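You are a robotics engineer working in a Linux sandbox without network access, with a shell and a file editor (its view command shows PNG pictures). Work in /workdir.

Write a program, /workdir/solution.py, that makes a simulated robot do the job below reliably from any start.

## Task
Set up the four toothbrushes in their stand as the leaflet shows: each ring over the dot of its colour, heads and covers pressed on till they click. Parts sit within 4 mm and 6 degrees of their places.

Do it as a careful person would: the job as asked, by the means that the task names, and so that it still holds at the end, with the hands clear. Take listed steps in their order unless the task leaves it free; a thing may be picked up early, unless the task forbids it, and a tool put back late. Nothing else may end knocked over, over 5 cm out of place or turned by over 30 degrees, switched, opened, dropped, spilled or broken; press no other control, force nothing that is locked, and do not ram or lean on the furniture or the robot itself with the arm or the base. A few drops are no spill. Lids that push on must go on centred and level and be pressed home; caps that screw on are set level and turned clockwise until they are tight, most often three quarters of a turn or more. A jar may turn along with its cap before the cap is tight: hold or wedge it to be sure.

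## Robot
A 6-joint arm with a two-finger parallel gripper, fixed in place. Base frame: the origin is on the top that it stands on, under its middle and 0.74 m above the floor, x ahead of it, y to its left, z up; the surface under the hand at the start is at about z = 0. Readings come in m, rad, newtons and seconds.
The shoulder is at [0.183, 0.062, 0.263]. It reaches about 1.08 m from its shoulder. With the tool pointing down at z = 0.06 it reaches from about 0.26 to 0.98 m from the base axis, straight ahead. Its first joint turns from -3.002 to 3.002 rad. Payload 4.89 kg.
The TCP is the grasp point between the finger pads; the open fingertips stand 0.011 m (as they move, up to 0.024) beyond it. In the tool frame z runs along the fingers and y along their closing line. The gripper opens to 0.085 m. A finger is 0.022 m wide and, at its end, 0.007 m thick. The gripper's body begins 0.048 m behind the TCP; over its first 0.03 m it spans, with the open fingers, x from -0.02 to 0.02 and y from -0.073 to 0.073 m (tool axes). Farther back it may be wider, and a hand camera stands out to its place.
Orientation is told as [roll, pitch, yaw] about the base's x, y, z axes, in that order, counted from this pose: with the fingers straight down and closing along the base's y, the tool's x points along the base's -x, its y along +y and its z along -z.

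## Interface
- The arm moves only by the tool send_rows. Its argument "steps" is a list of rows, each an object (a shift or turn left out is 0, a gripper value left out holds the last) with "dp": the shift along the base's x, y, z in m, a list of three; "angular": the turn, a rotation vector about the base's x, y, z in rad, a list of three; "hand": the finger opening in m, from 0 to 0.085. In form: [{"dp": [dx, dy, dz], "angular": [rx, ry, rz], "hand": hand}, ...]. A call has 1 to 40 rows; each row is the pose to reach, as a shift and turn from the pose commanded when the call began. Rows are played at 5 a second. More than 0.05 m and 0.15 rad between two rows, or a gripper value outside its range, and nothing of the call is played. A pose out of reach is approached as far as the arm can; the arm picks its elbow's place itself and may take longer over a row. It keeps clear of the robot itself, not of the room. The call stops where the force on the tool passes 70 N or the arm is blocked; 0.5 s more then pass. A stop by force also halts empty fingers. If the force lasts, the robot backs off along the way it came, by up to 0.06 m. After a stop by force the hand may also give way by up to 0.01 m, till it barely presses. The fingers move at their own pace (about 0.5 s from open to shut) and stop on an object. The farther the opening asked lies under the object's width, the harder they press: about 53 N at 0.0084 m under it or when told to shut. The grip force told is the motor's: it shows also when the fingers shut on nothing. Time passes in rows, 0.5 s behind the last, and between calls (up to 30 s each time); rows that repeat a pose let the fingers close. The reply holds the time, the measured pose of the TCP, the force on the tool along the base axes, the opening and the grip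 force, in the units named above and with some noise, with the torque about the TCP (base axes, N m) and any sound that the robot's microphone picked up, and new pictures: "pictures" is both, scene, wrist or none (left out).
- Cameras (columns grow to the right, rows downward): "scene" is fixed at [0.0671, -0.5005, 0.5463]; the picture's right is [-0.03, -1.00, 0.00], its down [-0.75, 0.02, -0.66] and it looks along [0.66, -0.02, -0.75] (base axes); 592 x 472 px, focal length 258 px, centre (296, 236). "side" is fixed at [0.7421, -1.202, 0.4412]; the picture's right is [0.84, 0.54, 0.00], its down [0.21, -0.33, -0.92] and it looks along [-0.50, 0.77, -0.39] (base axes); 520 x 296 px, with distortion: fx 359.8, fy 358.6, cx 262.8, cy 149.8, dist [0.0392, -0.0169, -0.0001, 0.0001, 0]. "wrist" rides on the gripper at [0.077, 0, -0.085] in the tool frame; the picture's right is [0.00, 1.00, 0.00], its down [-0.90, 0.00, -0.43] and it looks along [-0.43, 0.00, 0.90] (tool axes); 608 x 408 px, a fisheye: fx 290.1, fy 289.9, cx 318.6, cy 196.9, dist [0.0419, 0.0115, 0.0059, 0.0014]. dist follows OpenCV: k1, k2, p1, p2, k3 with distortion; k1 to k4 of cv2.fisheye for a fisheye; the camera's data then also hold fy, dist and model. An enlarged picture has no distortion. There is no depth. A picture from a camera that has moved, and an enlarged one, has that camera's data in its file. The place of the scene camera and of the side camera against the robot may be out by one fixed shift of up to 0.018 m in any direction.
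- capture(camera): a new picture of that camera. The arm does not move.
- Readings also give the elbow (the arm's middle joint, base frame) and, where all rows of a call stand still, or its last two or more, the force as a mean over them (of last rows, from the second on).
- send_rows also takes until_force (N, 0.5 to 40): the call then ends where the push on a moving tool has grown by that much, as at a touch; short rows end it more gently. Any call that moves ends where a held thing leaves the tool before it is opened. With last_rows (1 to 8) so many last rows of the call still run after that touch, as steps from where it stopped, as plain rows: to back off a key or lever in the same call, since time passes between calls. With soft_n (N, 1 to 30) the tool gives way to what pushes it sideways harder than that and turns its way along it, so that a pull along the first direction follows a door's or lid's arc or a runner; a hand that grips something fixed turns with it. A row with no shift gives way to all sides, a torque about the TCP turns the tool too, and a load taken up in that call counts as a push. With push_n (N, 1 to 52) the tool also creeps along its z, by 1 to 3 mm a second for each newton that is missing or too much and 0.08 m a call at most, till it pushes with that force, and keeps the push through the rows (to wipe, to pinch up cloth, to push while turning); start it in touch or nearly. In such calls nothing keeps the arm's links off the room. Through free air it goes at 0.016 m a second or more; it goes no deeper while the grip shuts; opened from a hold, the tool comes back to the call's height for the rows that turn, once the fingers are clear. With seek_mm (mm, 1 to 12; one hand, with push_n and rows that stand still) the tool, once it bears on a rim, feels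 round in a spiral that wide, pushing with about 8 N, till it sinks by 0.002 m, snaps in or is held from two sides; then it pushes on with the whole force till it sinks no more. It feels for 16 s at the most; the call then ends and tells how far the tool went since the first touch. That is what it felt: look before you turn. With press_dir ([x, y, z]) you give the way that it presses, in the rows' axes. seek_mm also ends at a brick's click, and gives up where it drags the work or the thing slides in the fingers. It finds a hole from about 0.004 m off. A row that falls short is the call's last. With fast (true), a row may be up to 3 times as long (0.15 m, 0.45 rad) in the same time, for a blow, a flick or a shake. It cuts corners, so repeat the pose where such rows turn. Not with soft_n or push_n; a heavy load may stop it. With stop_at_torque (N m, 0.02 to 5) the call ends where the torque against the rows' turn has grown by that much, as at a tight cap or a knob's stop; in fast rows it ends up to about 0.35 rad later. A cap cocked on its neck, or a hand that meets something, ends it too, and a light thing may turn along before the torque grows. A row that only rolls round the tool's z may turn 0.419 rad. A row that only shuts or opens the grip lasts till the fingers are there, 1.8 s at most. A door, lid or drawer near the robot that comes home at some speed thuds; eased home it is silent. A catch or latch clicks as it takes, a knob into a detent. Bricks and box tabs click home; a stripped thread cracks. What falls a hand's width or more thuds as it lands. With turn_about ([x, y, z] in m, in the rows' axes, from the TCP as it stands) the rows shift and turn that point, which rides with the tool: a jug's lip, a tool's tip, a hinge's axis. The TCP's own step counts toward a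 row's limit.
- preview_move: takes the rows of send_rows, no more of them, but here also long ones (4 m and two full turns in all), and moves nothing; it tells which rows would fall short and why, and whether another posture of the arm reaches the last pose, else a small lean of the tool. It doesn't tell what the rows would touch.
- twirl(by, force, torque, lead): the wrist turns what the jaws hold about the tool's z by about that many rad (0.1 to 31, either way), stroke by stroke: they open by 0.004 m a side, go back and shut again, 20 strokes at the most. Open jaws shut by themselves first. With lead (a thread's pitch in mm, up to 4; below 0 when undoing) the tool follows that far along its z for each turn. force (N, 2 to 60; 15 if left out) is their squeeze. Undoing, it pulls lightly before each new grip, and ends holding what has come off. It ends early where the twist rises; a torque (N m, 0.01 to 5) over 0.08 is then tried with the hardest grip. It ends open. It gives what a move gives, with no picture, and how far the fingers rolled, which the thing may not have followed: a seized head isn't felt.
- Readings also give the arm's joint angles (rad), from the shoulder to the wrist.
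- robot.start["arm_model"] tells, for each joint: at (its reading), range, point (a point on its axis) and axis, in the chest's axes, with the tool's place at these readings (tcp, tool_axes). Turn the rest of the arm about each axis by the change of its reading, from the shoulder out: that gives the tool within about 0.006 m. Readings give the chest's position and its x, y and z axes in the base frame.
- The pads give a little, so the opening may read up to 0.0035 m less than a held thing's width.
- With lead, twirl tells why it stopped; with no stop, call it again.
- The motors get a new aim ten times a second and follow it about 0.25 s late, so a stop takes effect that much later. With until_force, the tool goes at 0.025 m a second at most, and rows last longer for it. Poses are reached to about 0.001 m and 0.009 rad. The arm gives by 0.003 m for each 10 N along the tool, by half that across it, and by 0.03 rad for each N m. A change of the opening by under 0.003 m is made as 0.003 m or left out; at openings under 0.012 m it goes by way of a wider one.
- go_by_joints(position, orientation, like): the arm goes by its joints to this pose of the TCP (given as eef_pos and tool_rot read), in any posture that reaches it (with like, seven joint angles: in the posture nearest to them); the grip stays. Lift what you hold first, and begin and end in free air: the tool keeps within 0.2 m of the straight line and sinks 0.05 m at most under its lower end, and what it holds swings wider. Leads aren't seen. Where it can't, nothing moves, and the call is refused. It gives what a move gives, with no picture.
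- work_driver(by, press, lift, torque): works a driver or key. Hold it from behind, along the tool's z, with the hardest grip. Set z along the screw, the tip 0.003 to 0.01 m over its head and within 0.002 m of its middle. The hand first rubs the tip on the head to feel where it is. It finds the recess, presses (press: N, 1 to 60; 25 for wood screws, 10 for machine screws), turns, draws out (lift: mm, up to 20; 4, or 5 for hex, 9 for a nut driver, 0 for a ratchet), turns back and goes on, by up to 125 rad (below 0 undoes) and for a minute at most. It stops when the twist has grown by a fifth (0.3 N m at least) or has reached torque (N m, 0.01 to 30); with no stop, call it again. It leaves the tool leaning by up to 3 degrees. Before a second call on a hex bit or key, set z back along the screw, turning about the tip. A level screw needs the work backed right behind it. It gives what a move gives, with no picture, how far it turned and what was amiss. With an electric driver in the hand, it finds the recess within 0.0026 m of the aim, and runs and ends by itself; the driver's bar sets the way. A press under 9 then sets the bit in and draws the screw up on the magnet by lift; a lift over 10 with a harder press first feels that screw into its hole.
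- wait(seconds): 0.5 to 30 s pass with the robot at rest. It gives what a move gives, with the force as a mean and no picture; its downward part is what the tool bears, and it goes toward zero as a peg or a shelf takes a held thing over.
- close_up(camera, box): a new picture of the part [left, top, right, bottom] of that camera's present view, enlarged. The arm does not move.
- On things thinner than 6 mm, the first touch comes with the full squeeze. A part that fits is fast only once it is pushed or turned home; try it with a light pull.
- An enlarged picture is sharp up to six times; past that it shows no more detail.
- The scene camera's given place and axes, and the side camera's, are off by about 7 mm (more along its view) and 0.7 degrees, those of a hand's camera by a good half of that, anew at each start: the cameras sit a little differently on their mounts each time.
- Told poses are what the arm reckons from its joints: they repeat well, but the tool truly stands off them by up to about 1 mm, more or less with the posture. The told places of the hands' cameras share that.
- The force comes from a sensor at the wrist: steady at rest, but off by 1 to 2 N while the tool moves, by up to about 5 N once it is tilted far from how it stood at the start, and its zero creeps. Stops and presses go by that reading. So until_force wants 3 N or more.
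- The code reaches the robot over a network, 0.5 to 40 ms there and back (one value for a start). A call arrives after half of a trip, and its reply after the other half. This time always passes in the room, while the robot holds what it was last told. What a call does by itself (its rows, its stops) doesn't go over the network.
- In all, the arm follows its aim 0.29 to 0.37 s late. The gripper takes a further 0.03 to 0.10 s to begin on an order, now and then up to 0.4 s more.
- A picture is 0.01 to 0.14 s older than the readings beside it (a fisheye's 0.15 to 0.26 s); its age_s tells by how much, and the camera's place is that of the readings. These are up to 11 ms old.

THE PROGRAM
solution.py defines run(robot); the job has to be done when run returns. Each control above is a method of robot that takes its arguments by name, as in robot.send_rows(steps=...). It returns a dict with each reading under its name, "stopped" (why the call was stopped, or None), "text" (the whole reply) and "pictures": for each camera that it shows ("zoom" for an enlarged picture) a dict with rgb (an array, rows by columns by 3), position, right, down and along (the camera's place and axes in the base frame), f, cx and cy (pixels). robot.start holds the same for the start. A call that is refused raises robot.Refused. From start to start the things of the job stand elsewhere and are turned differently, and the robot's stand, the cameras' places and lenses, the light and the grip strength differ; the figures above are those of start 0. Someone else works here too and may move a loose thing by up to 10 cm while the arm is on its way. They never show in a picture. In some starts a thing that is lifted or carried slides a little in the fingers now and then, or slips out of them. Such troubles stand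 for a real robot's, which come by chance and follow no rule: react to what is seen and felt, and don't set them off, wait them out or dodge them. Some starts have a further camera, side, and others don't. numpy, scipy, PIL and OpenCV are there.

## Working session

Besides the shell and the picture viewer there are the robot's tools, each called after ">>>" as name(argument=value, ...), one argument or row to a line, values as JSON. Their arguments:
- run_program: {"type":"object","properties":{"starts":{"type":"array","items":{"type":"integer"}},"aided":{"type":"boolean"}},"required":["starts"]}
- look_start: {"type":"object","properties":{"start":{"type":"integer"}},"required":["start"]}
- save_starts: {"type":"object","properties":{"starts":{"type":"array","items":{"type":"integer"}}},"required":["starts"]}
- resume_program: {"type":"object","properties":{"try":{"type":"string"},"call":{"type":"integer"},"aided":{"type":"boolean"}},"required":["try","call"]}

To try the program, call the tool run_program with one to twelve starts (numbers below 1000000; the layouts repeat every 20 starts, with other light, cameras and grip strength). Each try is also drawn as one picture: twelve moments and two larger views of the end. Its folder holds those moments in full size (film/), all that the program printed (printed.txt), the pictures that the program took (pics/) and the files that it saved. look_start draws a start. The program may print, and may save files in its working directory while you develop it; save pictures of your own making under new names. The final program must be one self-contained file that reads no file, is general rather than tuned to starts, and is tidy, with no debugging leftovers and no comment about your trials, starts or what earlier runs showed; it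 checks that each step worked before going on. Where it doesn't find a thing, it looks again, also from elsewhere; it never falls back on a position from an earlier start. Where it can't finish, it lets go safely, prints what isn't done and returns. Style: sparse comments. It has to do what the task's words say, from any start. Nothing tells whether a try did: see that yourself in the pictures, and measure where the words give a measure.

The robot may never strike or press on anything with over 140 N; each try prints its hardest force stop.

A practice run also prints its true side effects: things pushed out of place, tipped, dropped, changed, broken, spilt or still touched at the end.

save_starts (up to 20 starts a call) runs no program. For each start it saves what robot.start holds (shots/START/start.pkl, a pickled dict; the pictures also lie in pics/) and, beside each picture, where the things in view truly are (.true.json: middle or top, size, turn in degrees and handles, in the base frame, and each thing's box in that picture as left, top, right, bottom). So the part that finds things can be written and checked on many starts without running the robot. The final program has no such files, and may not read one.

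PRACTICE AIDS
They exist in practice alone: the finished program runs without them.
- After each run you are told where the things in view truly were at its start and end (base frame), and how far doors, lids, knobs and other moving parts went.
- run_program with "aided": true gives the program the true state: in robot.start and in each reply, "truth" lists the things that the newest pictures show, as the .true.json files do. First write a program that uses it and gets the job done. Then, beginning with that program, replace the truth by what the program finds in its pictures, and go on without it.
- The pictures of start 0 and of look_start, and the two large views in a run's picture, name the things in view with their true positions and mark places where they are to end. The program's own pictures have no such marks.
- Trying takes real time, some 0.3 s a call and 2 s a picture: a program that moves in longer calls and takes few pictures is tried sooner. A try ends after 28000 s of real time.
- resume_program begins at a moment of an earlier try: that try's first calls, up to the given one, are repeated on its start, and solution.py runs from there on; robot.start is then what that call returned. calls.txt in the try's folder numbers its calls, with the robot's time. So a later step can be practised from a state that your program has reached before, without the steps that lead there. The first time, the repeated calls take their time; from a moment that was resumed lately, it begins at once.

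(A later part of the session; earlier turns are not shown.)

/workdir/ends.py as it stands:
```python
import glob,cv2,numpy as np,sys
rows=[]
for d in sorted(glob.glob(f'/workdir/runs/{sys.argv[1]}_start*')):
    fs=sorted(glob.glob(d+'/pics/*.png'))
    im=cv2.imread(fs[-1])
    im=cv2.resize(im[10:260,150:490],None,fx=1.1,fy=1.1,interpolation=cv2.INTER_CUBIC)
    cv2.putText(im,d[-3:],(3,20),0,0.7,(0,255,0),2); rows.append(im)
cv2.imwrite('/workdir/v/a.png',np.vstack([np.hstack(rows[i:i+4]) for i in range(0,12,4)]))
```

>>> run_program(
  starts=[511,512,513,514,515,516,517,518,519,520,521,522],
)

```text
start 511: the program ran to its end; ended at 671 s after 402 calls; force stops 0; side effects: none; picture: runs/071_start511/film.png
truly, at the start (base frame, m): toothbrush stand middle [0.329, -0.568, 0.018], turned 7.0 degrees; toothbrush handle middle [0.281, -0.87, 0.078], turned 83.0 degrees; blue marker ring middle [0.394, -0.78, 0.008], turned -85.0 degrees; toothbrush handle middle [0.289, -0.811, 0.078], turned 83.0 degrees; pink marker ring middle [0.357, -0.88, 0.008], turned 83.0 degrees; toothbrush handle middle [0.297, -0.751, 0.078], turned 83.0 degrees; green marker ring middle [0.38, -0.702, 0.008], turned 83.0 degrees; toothbrush handle middle [0.305, -0.692, 0.078], turned 83.0 degrees; orange marker ring middle [0.387, -0.818, 0.008], turned -2.0 degrees; sonic brush head middle [0.374, -0.3, 0.037], turned 90.0 degrees; travel cover middle [0.297, -0.3, 0.047], turned 90.0 degrees; sonic brush head middle [0.374, -0.24, 0.037], turned 90.0 degrees; travel cover middle [0.297, -0.24, 0.047], turned 90.0 degrees; sonic brush head middle [0.374, -0.18, 0.037], turned 90.0 degrees; travel cover middle [0.297, -0.18, 0.047], turned 90.0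 degrees; sonic brush head middle [0.374, -0.12, 0.037], turned 90.0 degrees
truly, at the end (base frame, m): toothbrush stand middle [0.329, -0.568, 0.018], turned 7.0 degrees; toothbrush handle middle [0.299, -0.571, 0.082], turned 6.0 degrees; blue marker ring middle [0.239, -0.578, 0.13], turned 170.0 degrees; toothbrush handle middle [0.36, -0.564, 0.082], turned 5.0 degrees; pink marker ring middle [0.299, -0.571, 0.13], turned -61.0 degrees; toothbrush handle middle [0.239, -0.579, 0.082], turned 6.0 degrees; green marker ring middle [0.36, -0.565, 0.13], turned 58.0 degrees; toothbrush handle middle [0.419, -0.557, 0.082], turned 8.0 degrees; orange marker ring middle [0.419, -0.558, 0.13], turned -90.0 degrees; sonic brush head middle [0.419, -0.558, 0.168], turned 6.0 degrees; travel cover middle [0.419, -0.557, 0.163], turned -4.0 degrees; sonic brush head middle [0.239, -0.579, 0.168], turned 6.0 degrees; travel cover middle [0.239, -0.579, 0.163], turned -5.0 degrees; sonic brush head middle [0.36, -0.565, 0.168], turned 6.0 degrees; travel cover middle [0.36, -0.564, 0.163], turned -84.0 degrees; sonic brush head middle [0.299, -0.572, 0.168], turned 6.0 degrees

start 512: the program ran to its end; ended at 637 s after 404 calls; force stops 0; side effects: none; picture: runs/071_start512/film.png
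truly, at the start (base frame, m): toothbrush stand middle [0.302, -0.565, 0.018], turned 177.0 degrees; toothbrush handle middle [0.247, -0.88, 0.078], turned 90.0 degrees; blue marker ring middle [0.373, -0.705, 0.004], turned 138.0 degrees; toothbrush handle middle [0.247, -0.82, 0.078], turned 90.0 degrees; pink marker ring middle [0.323, -0.88, 0.008], turned 90.0 degrees; toothbrush handle middle [0.247, -0.76, 0.078], turned 90.0 degrees; green marker ring middle [0.323, -0.7, 0.008], turned 90.0 degrees; toothbrush handle middle [0.247, -0.7, 0.078], turned 90.0 degrees; orange marker ring middle [0.407, -0.748, 0.004], turned 169.0 degrees; sonic brush head middle [0.334, -0.308, 0.037], turned 94.0 degrees; travel cover middle [0.257, -0.314, 0.047], turned 94.0 degrees; sonic brush head middle [0.329, -0.248, 0.037], turned 94.0 degrees; travel cover middle [0.253, -0.254, 0.047], turned 94.0 degrees; sonic brush head middle [0.325, -0.189, 0.037], turned 94.0 degrees; travel cover middle [0.248, -0.194, 0.047], turned 94.0 degrees; sonic brush head middle [0.321, -0.129, 0.037], turned 94.0 degrees
truly, at the end (base frame, m): toothbrush stand middle [0.302, -0.565, 0.018], turned 177.0 degrees; toothbrush handle middle [0.271, -0.565, 0.082], turned 177.0 degrees; blue marker ring middle [0.392, -0.57, 0.13], turned -99.0 degrees; toothbrush handle middle [0.331, -0.567, 0.082], turned 177.0 degrees; pink marker ring middle [0.331, -0.567, 0.13], turned 27.0 degrees; toothbrush handle middle [0.211, -0.561, 0.082], turned 177.0 degrees; green marker ring middle [0.271, -0.565, 0.13], turned 159.0 degrees; toothbrush handle middle [0.392, -0.57, 0.082], turned 178.0 degrees; orange marker ring middle [0.211, -0.562, 0.13], turned -83.0 degrees; sonic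 brush head middle [0.392, -0.569, 0.168], turned 177.0 degrees; travel cover middle [0.392, -0.57, 0.163], turned 167.0 degrees; sonic brush head middle [0.211, -0.561, 0.168], turned 177.0 degrees; travel cover middle [0.211, -0.561, 0.163], turned 97.0 degrees; sonic brush head middle [0.331, -0.566, 0.168], turned 177.0 degrees; travel cover middle [0.331, -0.567, 0.163], turned -122.0 degrees; sonic brush head middle [0.272, -0.564, 0.168], turned 177.0 degrees

start 513: the program ran to its end; ended at 581 s after 366 calls; force stops 0; side effects: none; picture: runs/071_start513/film.png
truly, at the start (base frame, m): toothbrush stand middle [0.353, -0.544, 0.018], turned 61.0 degrees; toothbrush handle middle [0.247, -0.93, 0.078], turned 90.0 degrees; blue marker ring middle [0.301, -0.837, 0.008], turned 124.0 degrees; toothbrush handle middle [0.247, -0.87, 0.078], turned 90.0 degrees; pink marker ring middle [0.323, -0.93, 0.008], turned 90.0 degrees; toothbrush handle middle [0.247, -0.81, 0.078], turned 90.0 degrees; green marker ring middle [0.323, -0.75, 0.008], turned 90.0 degrees; toothbrush handle middle [0.247, -0.75, 0.078], turned 90.0 degrees; orange marker ring middle [0.404, -0.768, 0.004], turned -126.0 degrees; sonic brush head middle [0.335, -0.355, 0.037], turned 95.0 degrees; travel cover middle [0.259, -0.362, 0.047], turned 95.0 degrees; sonic brush head middle [0.33, -0.295, 0.037], turned 95.0 degrees; travel cover middle [0.253, -0.302, 0.047], turned 95.0 degrees; sonic brush head middle [0.324, -0.235, 0.037], turned 95.0 degrees; travel cover middle [0.248, -0.242, 0.047], turned 95.0 degrees; sonic brush head middle [0.319, -0.176, 0.037], turned 95.0 degrees
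truly, at the end (base frame, m): toothbrush stand middle [0.353, -0.544, 0.018], turned 61.0 degrees; toothbrush handle middle [0.309, -0.623, 0.082], turned 62.0 degrees; blue marker ring middle [0.309, -0.623, 0.13], turned 76.0 degrees; toothbrush handle middle [0.339, -0.571, 0.082], turned 60.0 degrees; pink marker ring middle [0.338, -0.57, 0.13], turned 120.0 degrees; toothbrush handle middle [0.367, -0.518, 0.082], turned 59.0 degrees; green marker ring middle [0.367, -0.519, 0.13], turned 50.0 degrees; toothbrush handle middle [0.396, -0.466, 0.082], turned 60.0 degrees; orange marker ring middle [0.396, -0.466, 0.13], turned -115.0 degrees; sonic brush head middle [0.397, -0.466, 0.168], turned 61.0 degrees; travel cover middle [0.396, -0.466, 0.163], turned 51.0 degrees; sonic brush head middle [0.368, -0.519, 0.168], turned 61.0 degrees; travel cover middle [0.367, -0.518, 0.163], turned 61.0 degrees; sonic brush head middle [0.339, -0.571, 0.168], turned 61.0 degrees; travel cover middle [0.339, -0.571, 0.163], turned 61.0 degrees; sonic brush head middle [0.31, -0.623, 0.168], turned 62.0 degrees

start 514: the program ran to its end; ended at 550 s after 363 calls; force stops 0; side effects: none; picture: runs/071_start514/film.png
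truly, at the start (base frame, m): toothbrush stand middle [0.398, -0.538, 0.018], turned 124.0 degrees; toothbrush handle middle [0.297, -0.93, 0.078], turned 90.0 degrees; blue marker ring middle [0.456, -0.835, 0.004], turned -123.0 degrees; toothbrush handle middle [0.297, -0.87, 0.078], turned 90.0 degrees; pink marker ring middle [0.373, -0.93, 0.008], turned 90.0 degrees; toothbrush handle middle [0.297, -0.81, 0.078], turned 90.0 degrees; green marker ring middle [0.373, -0.75, 0.008], turned 90.0 degrees; toothbrush handle middle [0.297, -0.75, 0.078], turned 90.0 degrees; orange marker ring middle [0.389, -0.792, 0.008], turned 148.0 degrees; sonic brush head middle [0.374, -0.35, 0.037], turned 90.0 degrees; travel cover middle [0.297, -0.35, 0.047], turned 90.0 degrees; sonic brush head middle [0.374, -0.29, 0.037], turned 90.0 degrees; travel cover middle [0.297, -0.29, 0.047], turned 90.0 degrees; sonic brush head middle [0.374, -0.23, 0.037], turned 90.0 degrees; travel cover middle [0.297, -0.23, 0.047], turned 90.0 degrees; sonic brush head middle [0.374, -0.17, 0.037], turned 90.0 degrees
truly, at the end (base frame, m): toothbrush stand middle [0.398, -0.538, 0.018], turned 124.0 degrees; toothbrush handle middle [0.448, -0.612, 0.082], turned 122.0 degrees; blue marker ring middle [0.449, -0.613, 0.13], turned -28.0 degrees; toothbrush handle middle [0.414, -0.563, 0.082], turned 124.0 degrees; pink marker ring middle [0.414, -0.563, 0.13], turned 95.0 degrees; toothbrush handle middle [0.381, -0.513, 0.082], turned 123.0 degrees; green marker ring middle [0.381, -0.512, 0.13], turned -156.0 degrees; toothbrush handle middle [0.347, -0.464, 0.082], turned 125.0 degrees; orange marker ring middle [0.347, -0.464, 0.13], turned 141.0 degrees; sonic brush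 head middle [0.347, -0.464, 0.168], turned 124.0 degrees; travel cover middle [0.347, -0.464, 0.163], turned 44.0 degrees; sonic brush head middle [0.382, -0.512, 0.168], turned 124.0 degrees; travel cover middle [0.381, -0.513, 0.163], turned 124.0 degrees; sonic brush head middle [0.415, -0.563, 0.168], turned 124.0 degrees; travel cover middle [0.414, -0.563, 0.163], turned 34.0 degrees; sonic brush head middle [0.449, -0.612, 0.168], turned 124.0 degrees

start 515: the program ran to its end; ended at 648 s after 397 calls; force stops 0; side effects: none; picture: runs/071_start515/film.png
truly, at the start (base frame, m): toothbrush stand middle [0.345, -0.506, 0.018], turned -20.0 degrees; toothbrush handle middle [0.227, -0.842, 0.078], turned 77.0 degrees; blue marker ring middle [0.352, -0.743, 0.008], turned 51.0 degrees; toothbrush handle middle [0.241, -0.783, 0.078], turned 77.0 degrees; pink marker ring middle [0.301, -0.858, 0.008], turned 77.0 degrees; toothbrush handle middle [0.254, -0.725, 0.078], turned 77.0 degrees; green marker ring middle [0.341, -0.683, 0.008], turned 77.0 degrees; toothbrush handle middle [0.267, -0.666, 0.078], turned 77.0 degrees; orange marker ring middle [0.359, -0.824, 0.004], turned -17.0 degrees; sonic brush head middle [0.319, -0.305, 0.037], turned 85.0 degrees; travel cover middle [0.242, -0.298, 0.047], turned 85.0 degrees; sonic brush head middle [0.324, -0.245, 0.037], turned 85.0 degrees; travel cover middle [0.247, -0.238, 0.047], turned 85.0 degrees; sonic brush head middle [0.329, -0.185, 0.037], turned 85.0 degrees; travel cover middle [0.253, -0.178, 0.047], turned 85.0 degrees; sonic brush head middle [0.335, -0.125, 0.037], turned 85.0 degrees
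truly, at the end (base frame, m): toothbrush stand middle [0.345, -0.506, 0.018], turned -20.0 degrees; toothbrush handle middle [0.373, -0.516, 0.082], turned -19.0 degrees; blue marker ring middle [0.261, -0.475, 0.13], turned -49.0 degrees; toothbrush handle middle [0.43, -0.537, 0.082], turned -19.0 degrees; pink marker ring middle [0.317, -0.496, 0.13], turned -2.0 degrees; toothbrush handle middle [0.317, -0.496, 0.082], turned -19.0 degrees; green marker ring middle [0.372, -0.516, 0.13], turned -36.0 degrees; toothbrush handle middle [0.261, -0.475, 0.082], turned -19.0 degrees; orange marker ring middle [0.43, -0.537, 0.13], turned -116.0 degrees; sonic brush head middle [0.261, -0.476, 0.168], turned -21.0 degrees; travel cover middle [0.261, -0.475, 0.163], turned -101.0 degrees; sonic brush head middle [0.317, -0.496, 0.168], turned -20.0 degrees; travel cover middle [0.317, -0.496, 0.163], turned -111.0 degrees; sonic brush head middle [0.43, -0.538, 0.168], turned -19.0 degrees; travel cover middle [0.43, -0.537, 0.163], turned -90.0 degrees; sonic brush head middle [0.372, -0.517, 0.168], turned -21.0 degrees

start 516: the program ran to its end; ended at 706 s after 417 calls; force stops 0; side effects: none; picture: runs/071_start516/film.png
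truly, at the start (base frame, m): toothbrush stand middle [0.335, -0.499, 0.018], turned -58.0 degrees; toothbrush handle middle [0.302, -0.885, 0.078], turned 92.0 degrees; blue marker ring middle [0.426, -0.806, 0.004], turned -82.0 degrees; toothbrush handle middle [0.299, -0.825, 0.078], turned 92.0 degrees; pink marker ring middle [0.377, -0.882, 0.008], turned 92.0 degrees; toothbrush handle middle [0.296, -0.765, 0.078], turned 92.0 degrees; green marker ring middle [0.37, -0.702, 0.008], turned 92.0 degrees; toothbrush handle middle [0.294, -0.705, 0.078], turned 92.0 degrees; orange marker ring middle [0.453, -0.765, 0.004], turned 176.0 degrees; sonic brush head middle [0.374, -0.3, 0.037], turned 90.0 degrees; travel cover middle [0.297, -0.3, 0.047], turned 90.0 degrees; sonic brush head middle [0.374, -0.24, 0.037], turned 90.0 degrees; travel cover middle [0.297, -0.24, 0.047], turned 90.0 degrees; sonic brush head middle [0.374, -0.18, 0.037], turned 90.0 degrees; travel cover middle [0.297, -0.18, 0.047], turned 90.0 degrees; sonic brush head middle [0.374, -0.12, 0.037], turned 90.0 degrees
truly, at the end (base frame, m): toothbrush stand middle [0.335, -0.499, 0.018], turned -58.0 degrees; toothbrush handle middle [0.383, -0.575, 0.082], turned -58.0 degrees; blue marker ring middle [0.288, -0.423, 0.13], turned 100.0 degrees; toothbrush handle middle [0.352, -0.524, 0.082], turned -57.0 degrees; pink marker ring middle [0.32, -0.474, 0.13], turned -56.0 degrees; toothbrush handle middle [0.32, -0.473, 0.082], turned -57.0 degrees; green marker ring middle [0.353, -0.524, 0.13], turned -35.0 degrees; toothbrush handle middle [0.288, -0.423, 0.082], turned -58.0 degrees; orange marker ring middle [0.383, -0.576, 0.13], turned -1.0 degrees; sonic brush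 head middle [0.288, -0.423, 0.168], turned -58.0 degrees; travel cover middle [0.288, -0.423, 0.163], turned -73.0 degrees; sonic brush head middle [0.319, -0.474, 0.168], turned -58.0 degrees; travel cover middle [0.32, -0.473, 0.163], turned -59.0 degrees; sonic brush head middle [0.352, -0.524, 0.168], turned -58.0 degrees; travel cover middle [0.352, -0.524, 0.163], turned 62.0 degrees; sonic brush head middle [0.383, -0.575, 0.168], turned -58.0 degrees

start 517: the program ran to its end; ended at 532 s after 351 calls; force stops 0; side effects: none; picture: runs/071_start517/film.png
truly, at the start (base frame, m): toothbrush stand middle [0.342, -0.512, 0.018], turned 144.0 degrees; toothbrush handle middle [0.295, -0.864, 0.078], turned 89.0 degrees; blue marker ring middle [0.439, -0.827, 0.004], turned 9.0 degrees; toothbrush handle middle [0.296, -0.804, 0.078], turned 89.0 degrees; pink marker ring middle [0.371, -0.865, 0.008], turned 89.0 degrees; toothbrush handle middle [0.297, -0.744, 0.078], turned 89.0 degrees; green marker ring middle [0.374, -0.685, 0.008], turned 89.0 degrees; toothbrush handle middle [0.298, -0.684, 0.078], turned 89.0 degrees; orange marker ring middle [0.391, -0.811, 0.008], turned -70.0 degrees; sonic brush head middle [0.374, -0.3, 0.037], turned 90.0 degrees; travel cover middle [0.297, -0.3, 0.047], turned 90.0 degrees; sonic brush head middle [0.374, -0.24, 0.037], turned 90.0 degrees; travel cover middle [0.297, -0.24, 0.047], turned 90.0 degrees; sonic brush head middle [0.374, -0.18, 0.037], turned 90.0 degrees; travel cover middle [0.297, -0.18, 0.047], turned 90.0 degrees; sonic brush head middle [0.374, -0.12, 0.037], turned 90.0 degrees
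truly, at the end (base frame, m): toothbrush stand middle [0.342, -0.512, 0.018], turned 144.0 degrees; toothbrush handle middle [0.413, -0.564, 0.082], turned 143.0 degrees; blue marker ring middle [0.414, -0.564, 0.13], turned 100.0 degrees; toothbrush handle middle [0.365, -0.529, 0.082], turned 142.0 degrees; pink marker ring middle [0.365, -0.529, 0.13], turned -30.0 degrees; toothbrush handle middle [0.317, -0.494, 0.082], turned 144.0 degrees; green marker ring middle [0.317, -0.494, 0.13], turned 122.0 degrees; toothbrush handle middle [0.27, -0.459, 0.082], turned 145.0 degrees; orange marker ring middle [0.27, -0.458, 0.13], turned 31.0 degrees; sonic brush head middle [0.27, -0.458, 0.168], turned 143.0 degrees; travel cover middle [0.27, -0.459, 0.163], turned 133.0 degrees; sonic brush head middle [0.317, -0.494, 0.168], turned 144.0 degrees; travel cover middle [0.317, -0.494, 0.163], turned 143.0 degrees; sonic brush head middle [0.366, -0.528, 0.168], turned 141.0 degrees; travel cover middle [0.365, -0.529, 0.163], turned 141.0 degrees; sonic brush head middle [0.414, -0.564, 0.168], turned 144.0 degrees

start 518: the program ran to its end; ended at 612 s after 385 calls; force stops 0; side effects: none; picture: runs/071_start518/film.png
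truly, at the start (base frame, m): toothbrush stand middle [0.335, -0.543, 0.018], turned 9.0 degrees; toothbrush handle middle [0.297, -0.83, 0.078], turned 90.0 degrees; blue marker ring middle [0.357, -0.684, 0.008], turned -16.0 degrees; toothbrush handle middle [0.297, -0.77, 0.078], turned 90.0 degrees; pink marker ring middle [0.373, -0.83, 0.008], turned 90.0 degrees; toothbrush handle middle [0.297, -0.71, 0.078], turned 90.0 degrees; green marker ring middle [0.373, -0.65, 0.008], turned 90.0 degrees; toothbrush handle middle [0.297, -0.65, 0.078], turned 90.0 degrees; orange marker ring middle [0.464, -0.726, 0.004], turned 68.0 degrees; sonic brush head middle [0.374, -0.25, 0.037], turned 90.0 degrees; travel cover middle [0.297, -0.25, 0.047], turned 90.0 degrees; sonic brush head middle [0.374, -0.19, 0.037], turned 90.0 degrees; travel cover middle [0.297, -0.19, 0.047], turned 90.0 degrees; sonic brush head middle [0.374, -0.13, 0.037], turned 90.0 degrees; travel cover middle [0.297, -0.13, 0.047], turned 90.0 degrees; sonic brush head middle [0.374, -0.07, 0.037], turned 90.0 degrees
truly, at the end (base frame, m): toothbrush stand middle [0.335, -0.543, 0.018], turned 9.0 degrees; toothbrush handle middle [0.305, -0.548, 0.082], turned 7.0 degrees; blue marker ring middle [0.246, -0.558, 0.13], turned -56.0 degrees; toothbrush handle middle [0.246, -0.558, 0.082], turned 7.0 degrees; pink marker ring middle [0.306, -0.548, 0.13], turned -52.0 degrees; toothbrush handle middle [0.365, -0.539, 0.082], turned 7.0 degrees; green marker ring middle [0.365, -0.54, 0.13], turned -51.0 degrees; toothbrush handle middle [0.424, -0.53, 0.082], turned 9.0 degrees; orange marker ring middle [0.424, -0.53, 0.13], turned 16.0 degrees; sonic brush head middle [0.425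, -0.531, 0.168], turned 9.0 degrees; travel cover middle [0.424, -0.53, 0.163], turned -73.0 degrees; sonic brush head middle [0.365, -0.54, 0.168], turned 9.0 degrees; travel cover middle [0.365, -0.539, 0.163], turned 133.0 degrees; sonic brush head middle [0.246, -0.558, 0.168], turned 8.0 degrees; travel cover middle [0.246, -0.558, 0.163], turned 9.0 degrees; sonic brush head middle [0.306, -0.549, 0.168], turned 8.0 degrees

start 519: the program ran to its end; ended at 549 s after 360 calls; force stops 0; side effects: none; picture: runs/071_start519/film.png
truly, at the start (base frame, m): toothbrush stand middle [0.402, -0.5, 0.018], turned -177.0 degrees; toothbrush handle middle [0.297, -0.88, 0.078], turned 90.0 degrees; blue marker ring middle [0.339, -0.831, 0.008], turned 64.0 degrees; toothbrush handle middle [0.297, -0.82, 0.078], turned 90.0 degrees; pink marker ring middle [0.373, -0.88, 0.008], turned 90.0 degrees; toothbrush handle middle [0.297, -0.76, 0.078], turned 90.0 degrees; green marker ring middle [0.373, -0.7, 0.008], turned 90.0 degrees; toothbrush handle middle [0.297, -0.7, 0.078], turned 90.0 degrees; orange marker ring middle [0.336, -0.708, 0.008], turned -124.0 degrees; sonic brush head middle [0.369, -0.302, 0.037], turned 85.0 degrees; travel cover middle [0.293, -0.295, 0.047], turned 85.0 degrees; sonic brush head middle [0.375, -0.242, 0.037], turned 85.0 degrees; travel cover middle [0.299, -0.235, 0.047], turned 85.0 degrees; sonic brush head middle [0.381, -0.182, 0.037], turned 85.0 degrees; travel cover middle [0.305, -0.175, 0.047], turned 85.0 degrees; sonic brush head middle [0.387, -0.123, 0.037], turned 85.0 degrees
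truly, at the end (base frame, m): toothbrush stand middle [0.402, -0.5, 0.018], turned -177.0 degrees; toothbrush handle middle [0.312, -0.505, 0.082], turned -177.0 degrees; blue marker ring middle [0.491, -0.494, 0.13], turned 108.0 degrees; toothbrush handle middle [0.372, -0.503, 0.082], turned -177.0 degrees; pink marker ring middle [0.432, -0.498, 0.13], turned -157.0 degrees; toothbrush handle middle [0.432, -0.498, 0.082], turned -177.0 degrees; green marker ring middle [0.372, -0.503, 0.13], turned 163.0 degrees; toothbrush handle middle [0.492, -0.495, 0.082], turned -177.0 degrees; orange marker ring middle [0.313, -0.505, 0.13], turned -31.0 degrees; sonic brush head middle [0.491, -0.494, 0.168], turned -177.0 degrees; travel cover middle [0.492, -0.495, 0.163], turned 173.0 degrees; sonic brush head middle [0.432, -0.497, 0.168], turned -177.0 degrees; travel cover middle [0.432, -0.498, 0.163], turned -177.0 degrees; sonic brush head middle [0.372, -0.502, 0.168], turned -178.0 degrees; travel cover middle [0.372, -0.503, 0.163], turned -177.0 degrees; sonic brush head middle [0.312, -0.504, 0.168], turned -177.0 degrees

start 520: the program ran to its end; ended at 563 s after 351 calls; force stops 0; side effects: none; picture: runs/071_start520/film.png
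truly, at the start (base frame, m): toothbrush stand middle [0.351, -0.481, 0.018], turned -157.0 degrees; toothbrush handle middle [0.247, -0.88, 0.078], turned 90.0 degrees; blue marker ring middle [0.409, -0.815, 0.004], turned 111.0 degrees; toothbrush handle middle [0.247, -0.82, 0.078], turned 90.0 degrees; pink marker ring middle [0.323, -0.88, 0.008], turned 90.0 degrees; toothbrush handle middle [0.247, -0.76, 0.078], turned 90.0 degrees; green marker ring middle [0.323, -0.7, 0.008], turned 90.0 degrees; toothbrush handle middle [0.247, -0.7, 0.078], turned 90.0 degrees; orange marker ring middle [0.348, -0.815, 0.008], turned -17.0 degrees; sonic brush head middle [0.324, -0.3, 0.037], turned 90.0 degrees; travel cover middle [0.247, -0.3, 0.047], turned 90.0 degrees; sonic brush head middle [0.324, -0.24, 0.037], turned 90.0 degrees; travel cover middle [0.247, -0.24, 0.047], turned 90.0 degrees; sonic brush head middle [0.324, -0.18, 0.037], turned 90.0 degrees; travel cover middle [0.247, -0.18, 0.047], turned 90.0 degrees; sonic brush head middle [0.324, -0.12, 0.037], turned 90.0 degrees
truly, at the end (base frame, m): toothbrush stand middle [0.351, -0.481, 0.018], turned -157.0 degrees; toothbrush handle middle [0.268, -0.515, 0.082], turned -157.0 degrees; blue marker ring middle [0.435, -0.446, 0.13], turned -116.0 degrees; toothbrush handle middle [0.324, -0.491, 0.082], turned -158.0 degrees; pink marker ring middle [0.379, -0.469, 0.13], turned 133.0 degrees; toothbrush handle middle [0.379, -0.47, 0.082], turned -157.0 degrees; green marker ring middle [0.324, -0.491, 0.13], turned 165.0 degrees; toothbrush handle middle [0.435, -0.447, 0.082], turned -157.0 degrees; orange marker ring middle [0.268, -0.516, 0.13], turned 127.0 degrees; sonic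 brush head middle [0.435, -0.446, 0.168], turned -158.0 degrees; travel cover middle [0.435, -0.447, 0.163], turned 121.0 degrees; sonic brush head middle [0.379, -0.469, 0.168], turned -158.0 degrees; travel cover middle [0.379, -0.47, 0.163], turned 111.0 degrees; sonic brush head middle [0.324, -0.491, 0.168], turned -157.0 degrees; travel cover middle [0.324, -0.491, 0.163], turned 173.0 degrees; sonic brush head middle [0.267, -0.515, 0.168], turned -158.0 degrees

start 521: the program ran to its end; ended at 553 s after 368 calls; force stops 0; side effects: none; picture: runs/071_start521/film.png
truly, at the start (base frame, m): toothbrush stand middle [0.238, -0.542, 0.018], turned 73.0 degrees; toothbrush handle middle [0.197, -0.93, 0.078], turned 90.0 degrees; blue marker ring middle [0.243, -0.785, 0.008], turned -2.0 degrees; toothbrush handle middle [0.197, -0.87, 0.078], turned 90.0 degrees; pink marker ring middle [0.273, -0.93, 0.008], turned 90.0 degrees; toothbrush handle middle [0.197, -0.81, 0.078], turned 90.0 degrees; green marker ring middle [0.273, -0.75, 0.008], turned 90.0 degrees; toothbrush handle middle [0.197, -0.75, 0.078], turned 90.0 degrees; orange marker ring middle [0.339, -0.781, 0.004], turned -108.0 degrees; sonic brush head middle [0.268, -0.352, 0.037], turned 84.0 degrees; travel cover middle [0.191, -0.343, 0.047], turned 84.0 degrees; sonic brush head middle [0.274, -0.292, 0.037], turned 84.0 degrees; travel cover middle [0.198, -0.284, 0.047], turned 84.0 degrees; sonic brush head middle [0.281, -0.232, 0.037], turned 84.0 degrees; travel cover middle [0.204, -0.224, 0.047], turned 84.0 degrees; sonic brush head middle [0.287, -0.173, 0.037], turned 84.0 degrees
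truly, at the end (base frame, m): toothbrush stand middle [0.238, -0.542, 0.018], turned 73.0 degrees; toothbrush handle middle [0.211, -0.628, 0.082], turned 71.0 degrees; blue marker ring middle [0.211, -0.628, 0.13], turned -49.0 degrees; toothbrush handle middle [0.229, -0.571, 0.082], turned 73.0 degrees; pink marker ring middle [0.228, -0.571, 0.13], turned -163.0 degrees; toothbrush handle middle [0.246, -0.514, 0.082], turned 71.0 degrees; green marker ring middle [0.246, -0.514, 0.13], turned 92.0 degrees; toothbrush handle middle [0.264, -0.456, 0.082], turned 71.0 degrees; orange marker ring middle [0.264, -0.456, 0.13], turned -125.0 degrees; sonic brush head middle [0.265, -0.456, 0.168], turned 72.0 degrees; travel cover middle [0.264, -0.456, 0.163], turned 62.0 degrees; sonic brush head middle [0.247, -0.514, 0.168], turned 72.0 degrees; travel cover middle [0.246, -0.514, 0.163], turned 72.0 degrees; sonic brush head middle [0.229, -0.571, 0.168], turned 72.0 degrees; travel cover middle [0.229, -0.571, 0.163], turned 44.0 degrees; sonic brush head middle [0.212, -0.628, 0.168], turned 72.0 degrees

start 522: the program ran to its end; ended at 643 s after 377 calls; force stops 0; side effects: none; picture: runs/071_start522/film.png
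truly, at the start (base frame, m): toothbrush stand middle [0.328, -0.578, 0.018], turned -4.0 degrees; toothbrush handle middle [0.297, -0.88, 0.078], turned 90.0 degrees; blue marker ring middle [0.393, -0.742, 0.008], turned 119.0 degrees; toothbrush handle middle [0.297, -0.82, 0.078], turned 90.0 degrees; pink marker ring middle [0.373, -0.88, 0.008], turned 90.0 degrees; toothbrush handle middle [0.297, -0.76, 0.078], turned 90.0 degrees; green marker ring middle [0.373, -0.7, 0.008], turned 90.0 degrees; toothbrush handle middle [0.297, -0.7, 0.078], turned 90.0 degrees; orange marker ring middle [0.373, -0.82, 0.008], turned 90.0 degrees; sonic brush head middle [0.374, -0.3, 0.037], turned 90.0 degrees; travel cover middle [0.297, -0.3, 0.047], turned 90.0 degrees; sonic brush head middle [0.374, -0.24, 0.037], turned 90.0 degrees; travel cover middle [0.297, -0.24, 0.047], turned 90.0 degrees; sonic brush head middle [0.374, -0.18, 0.037], turned 90.0 degrees; travel cover middle [0.297, -0.18, 0.047], turned 90.0 degrees; sonic brush head middle [0.374, -0.12, 0.037], turned 90.0 degrees
truly, at the end (base frame, m): toothbrush stand middle [0.328, -0.578, 0.018], turned -4.0 degrees; toothbrush handle middle [0.358, -0.579, 0.082], turned -4.0 degrees; blue marker ring middle [0.238, -0.572, 0.13], turned -36.0 degrees; toothbrush handle middle [0.297, -0.576, 0.082], turned -4.0 degrees; pink marker ring middle [0.297, -0.576, 0.13], turned -34.0 degrees; toothbrush handle middle [0.419, -0.584, 0.082], turned -4.0 degrees; green marker ring middle [0.359, -0.579, 0.13], turned 6.0 degrees; toothbrush handle middle [0.238, -0.572, 0.082], turned -4.0 degrees; orange marker ring middle [0.419, -0.584, 0.13], turned -45.0 degrees; sonic brush head middle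 [0.238, -0.572, 0.168], turned -4.0 degrees; travel cover middle [0.238, -0.572, 0.163], turned -14.0 degrees; sonic brush head middle [0.419, -0.584, 0.168], turned -4.0 degrees; travel cover middle [0.419, -0.584, 0.163], turned -14.0 degrees; sonic brush head middle [0.297, -0.577, 0.168], turned -3.0 degrees; travel cover middle [0.297, -0.576, 0.163], turned -4.0 degrees; sonic brush head middle [0.358, -0.58, 0.168], turned -4.0 degrees
```

```bash
cd /workdir && md5sum solution.py solution_v10_plain.py runs/071_start511/solution.py && wc -c runs/071_start*/printed.txt && grep -c capture runs/071_start*/calls.txt && for d in runs/071_start*; do echo $d $(ls $d/pics/*.png | wc -l) $(grep -c preview $d/calls.txt); done; python3 ends.py 071
```

```text
afe049248fa4d654e30faa7a339fe17d  solution.py
afe049248fa4d654e30faa7a339fe17d  solution_v10_plain.py
afe049248fa4d654e30faa7a339fe17d  runs/071_start511/solution.py
0 runs/071_start511/printed.txt
0 runs/071_start512/printed.txt
0 runs/071_start513/printed.txt
0 runs/071_start514/printed.txt
0 runs/071_start515/printed.txt
0 runs/071_start516/printed.txt
0 runs/071_start517/printed.txt
0 runs/071_start518/printed.txt
0 runs/071_start519/printed.txt
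0 runs/071_start520/printed.txt
0 runs/071_start521/printed.txt
0 runs/071_start522/printed.txt
0 total
runs/071_start511/calls.txt:7
runs/071_start512/calls.txt:7
runs/071_start513/calls.txt:4
runs/071_start514/calls.txt:4
runs/071_start515/calls.txt:4
runs/071_start516/calls.txt:7
runs/071_start517/calls.txt:4
runs/071_start518/calls.txt:4
runs/071_start519/calls.txt:4
runs/071_start520/calls.txt:4
runs/071_start521/calls.txt:4
runs/071_start522/calls.txt:4
runs/071_start511 96 9
runs/071_start512 99 5
runs/071_start513 92 3
runs/071_start514 94 1
runs/071_start515 88 16
runs/071_start516 97 13
runs/071_start517 88 2
runs/071_start518 90 13
runs/071_start519 90 2
runs/071_start520 89 6
runs/071_start521 89 6
runs/071_start522 89 2
```

View /workdir/v/a.png

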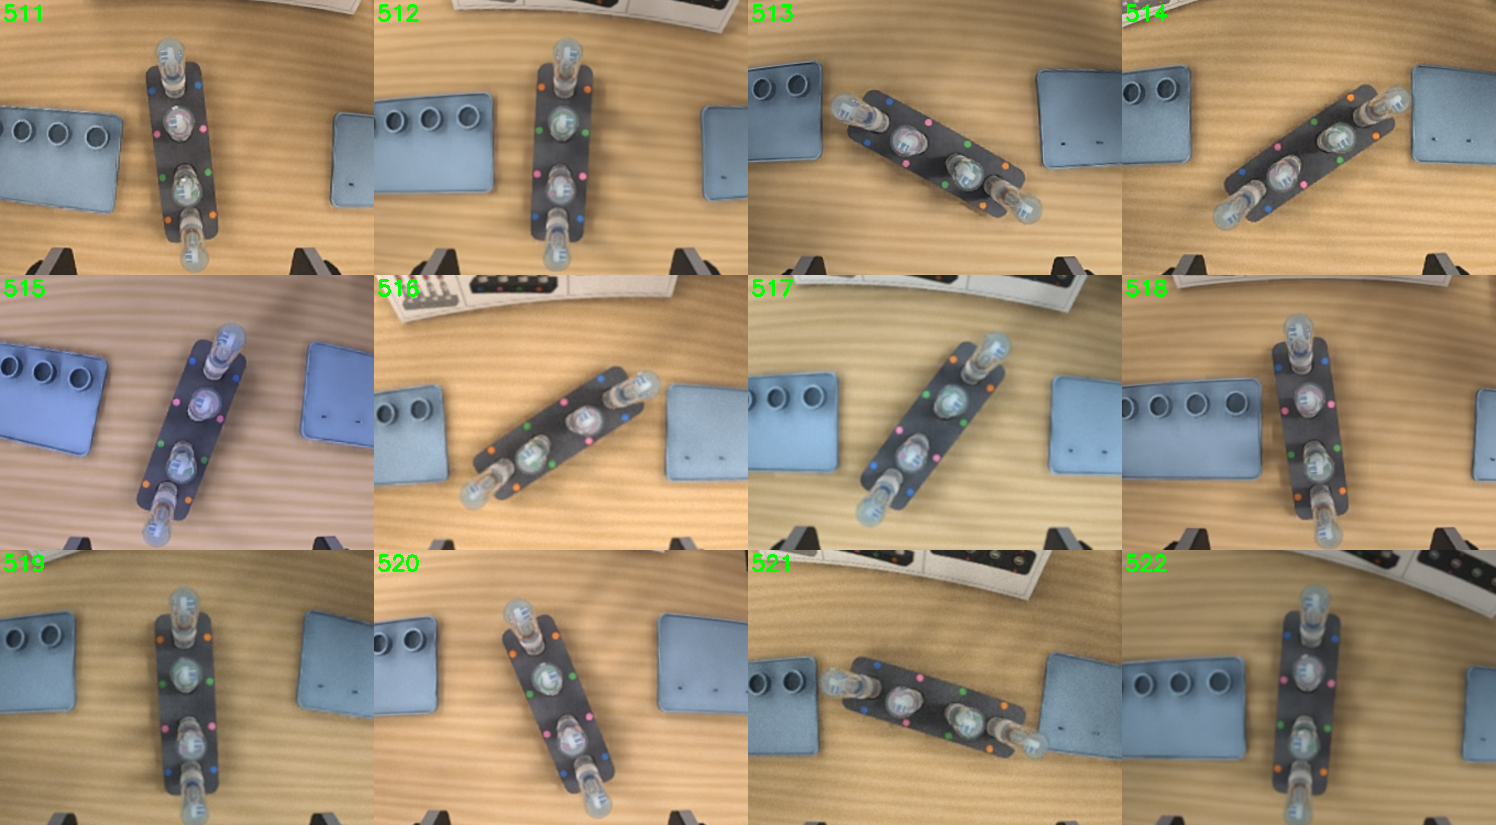

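```bash
cd /workdir && cat > rec.py <<'E'
import sys,glob,cv2,numpy as np
rows=[]
for run in sys.argv[1:]:
    fs=sorted(f for f in glob.glob(f'/workdir/runs/{run}/pics/*.png') if not f.split('/')[-1].startswith('000'))
    w=[i for i,f in enumerate(fs) if f.endswith('wrist.png')]
    for k in [i for i in w[3:-1] if i-1 not in w and i+2 in w]:
        ims=[]
        for f in fs[k-3:k+1]+fs[k+3:k+7]:
            im=cv2.resize(cv2.imread(f),(190,190),interpolation=cv2.INTER_AREA); cv2.putText(im,run[-3:]+' '+f.split('/')[-1][:3],(3,16),0,0.55,(0,255,0),2); ims.append(im)
        rows.append(np.hstack(ims))
cv2.imwrite('/workdir/v/a.png',np.vstack(rows))
E
python3 rec.py 071_start511 071_start512 071_start516
```

```text
(no output)
```

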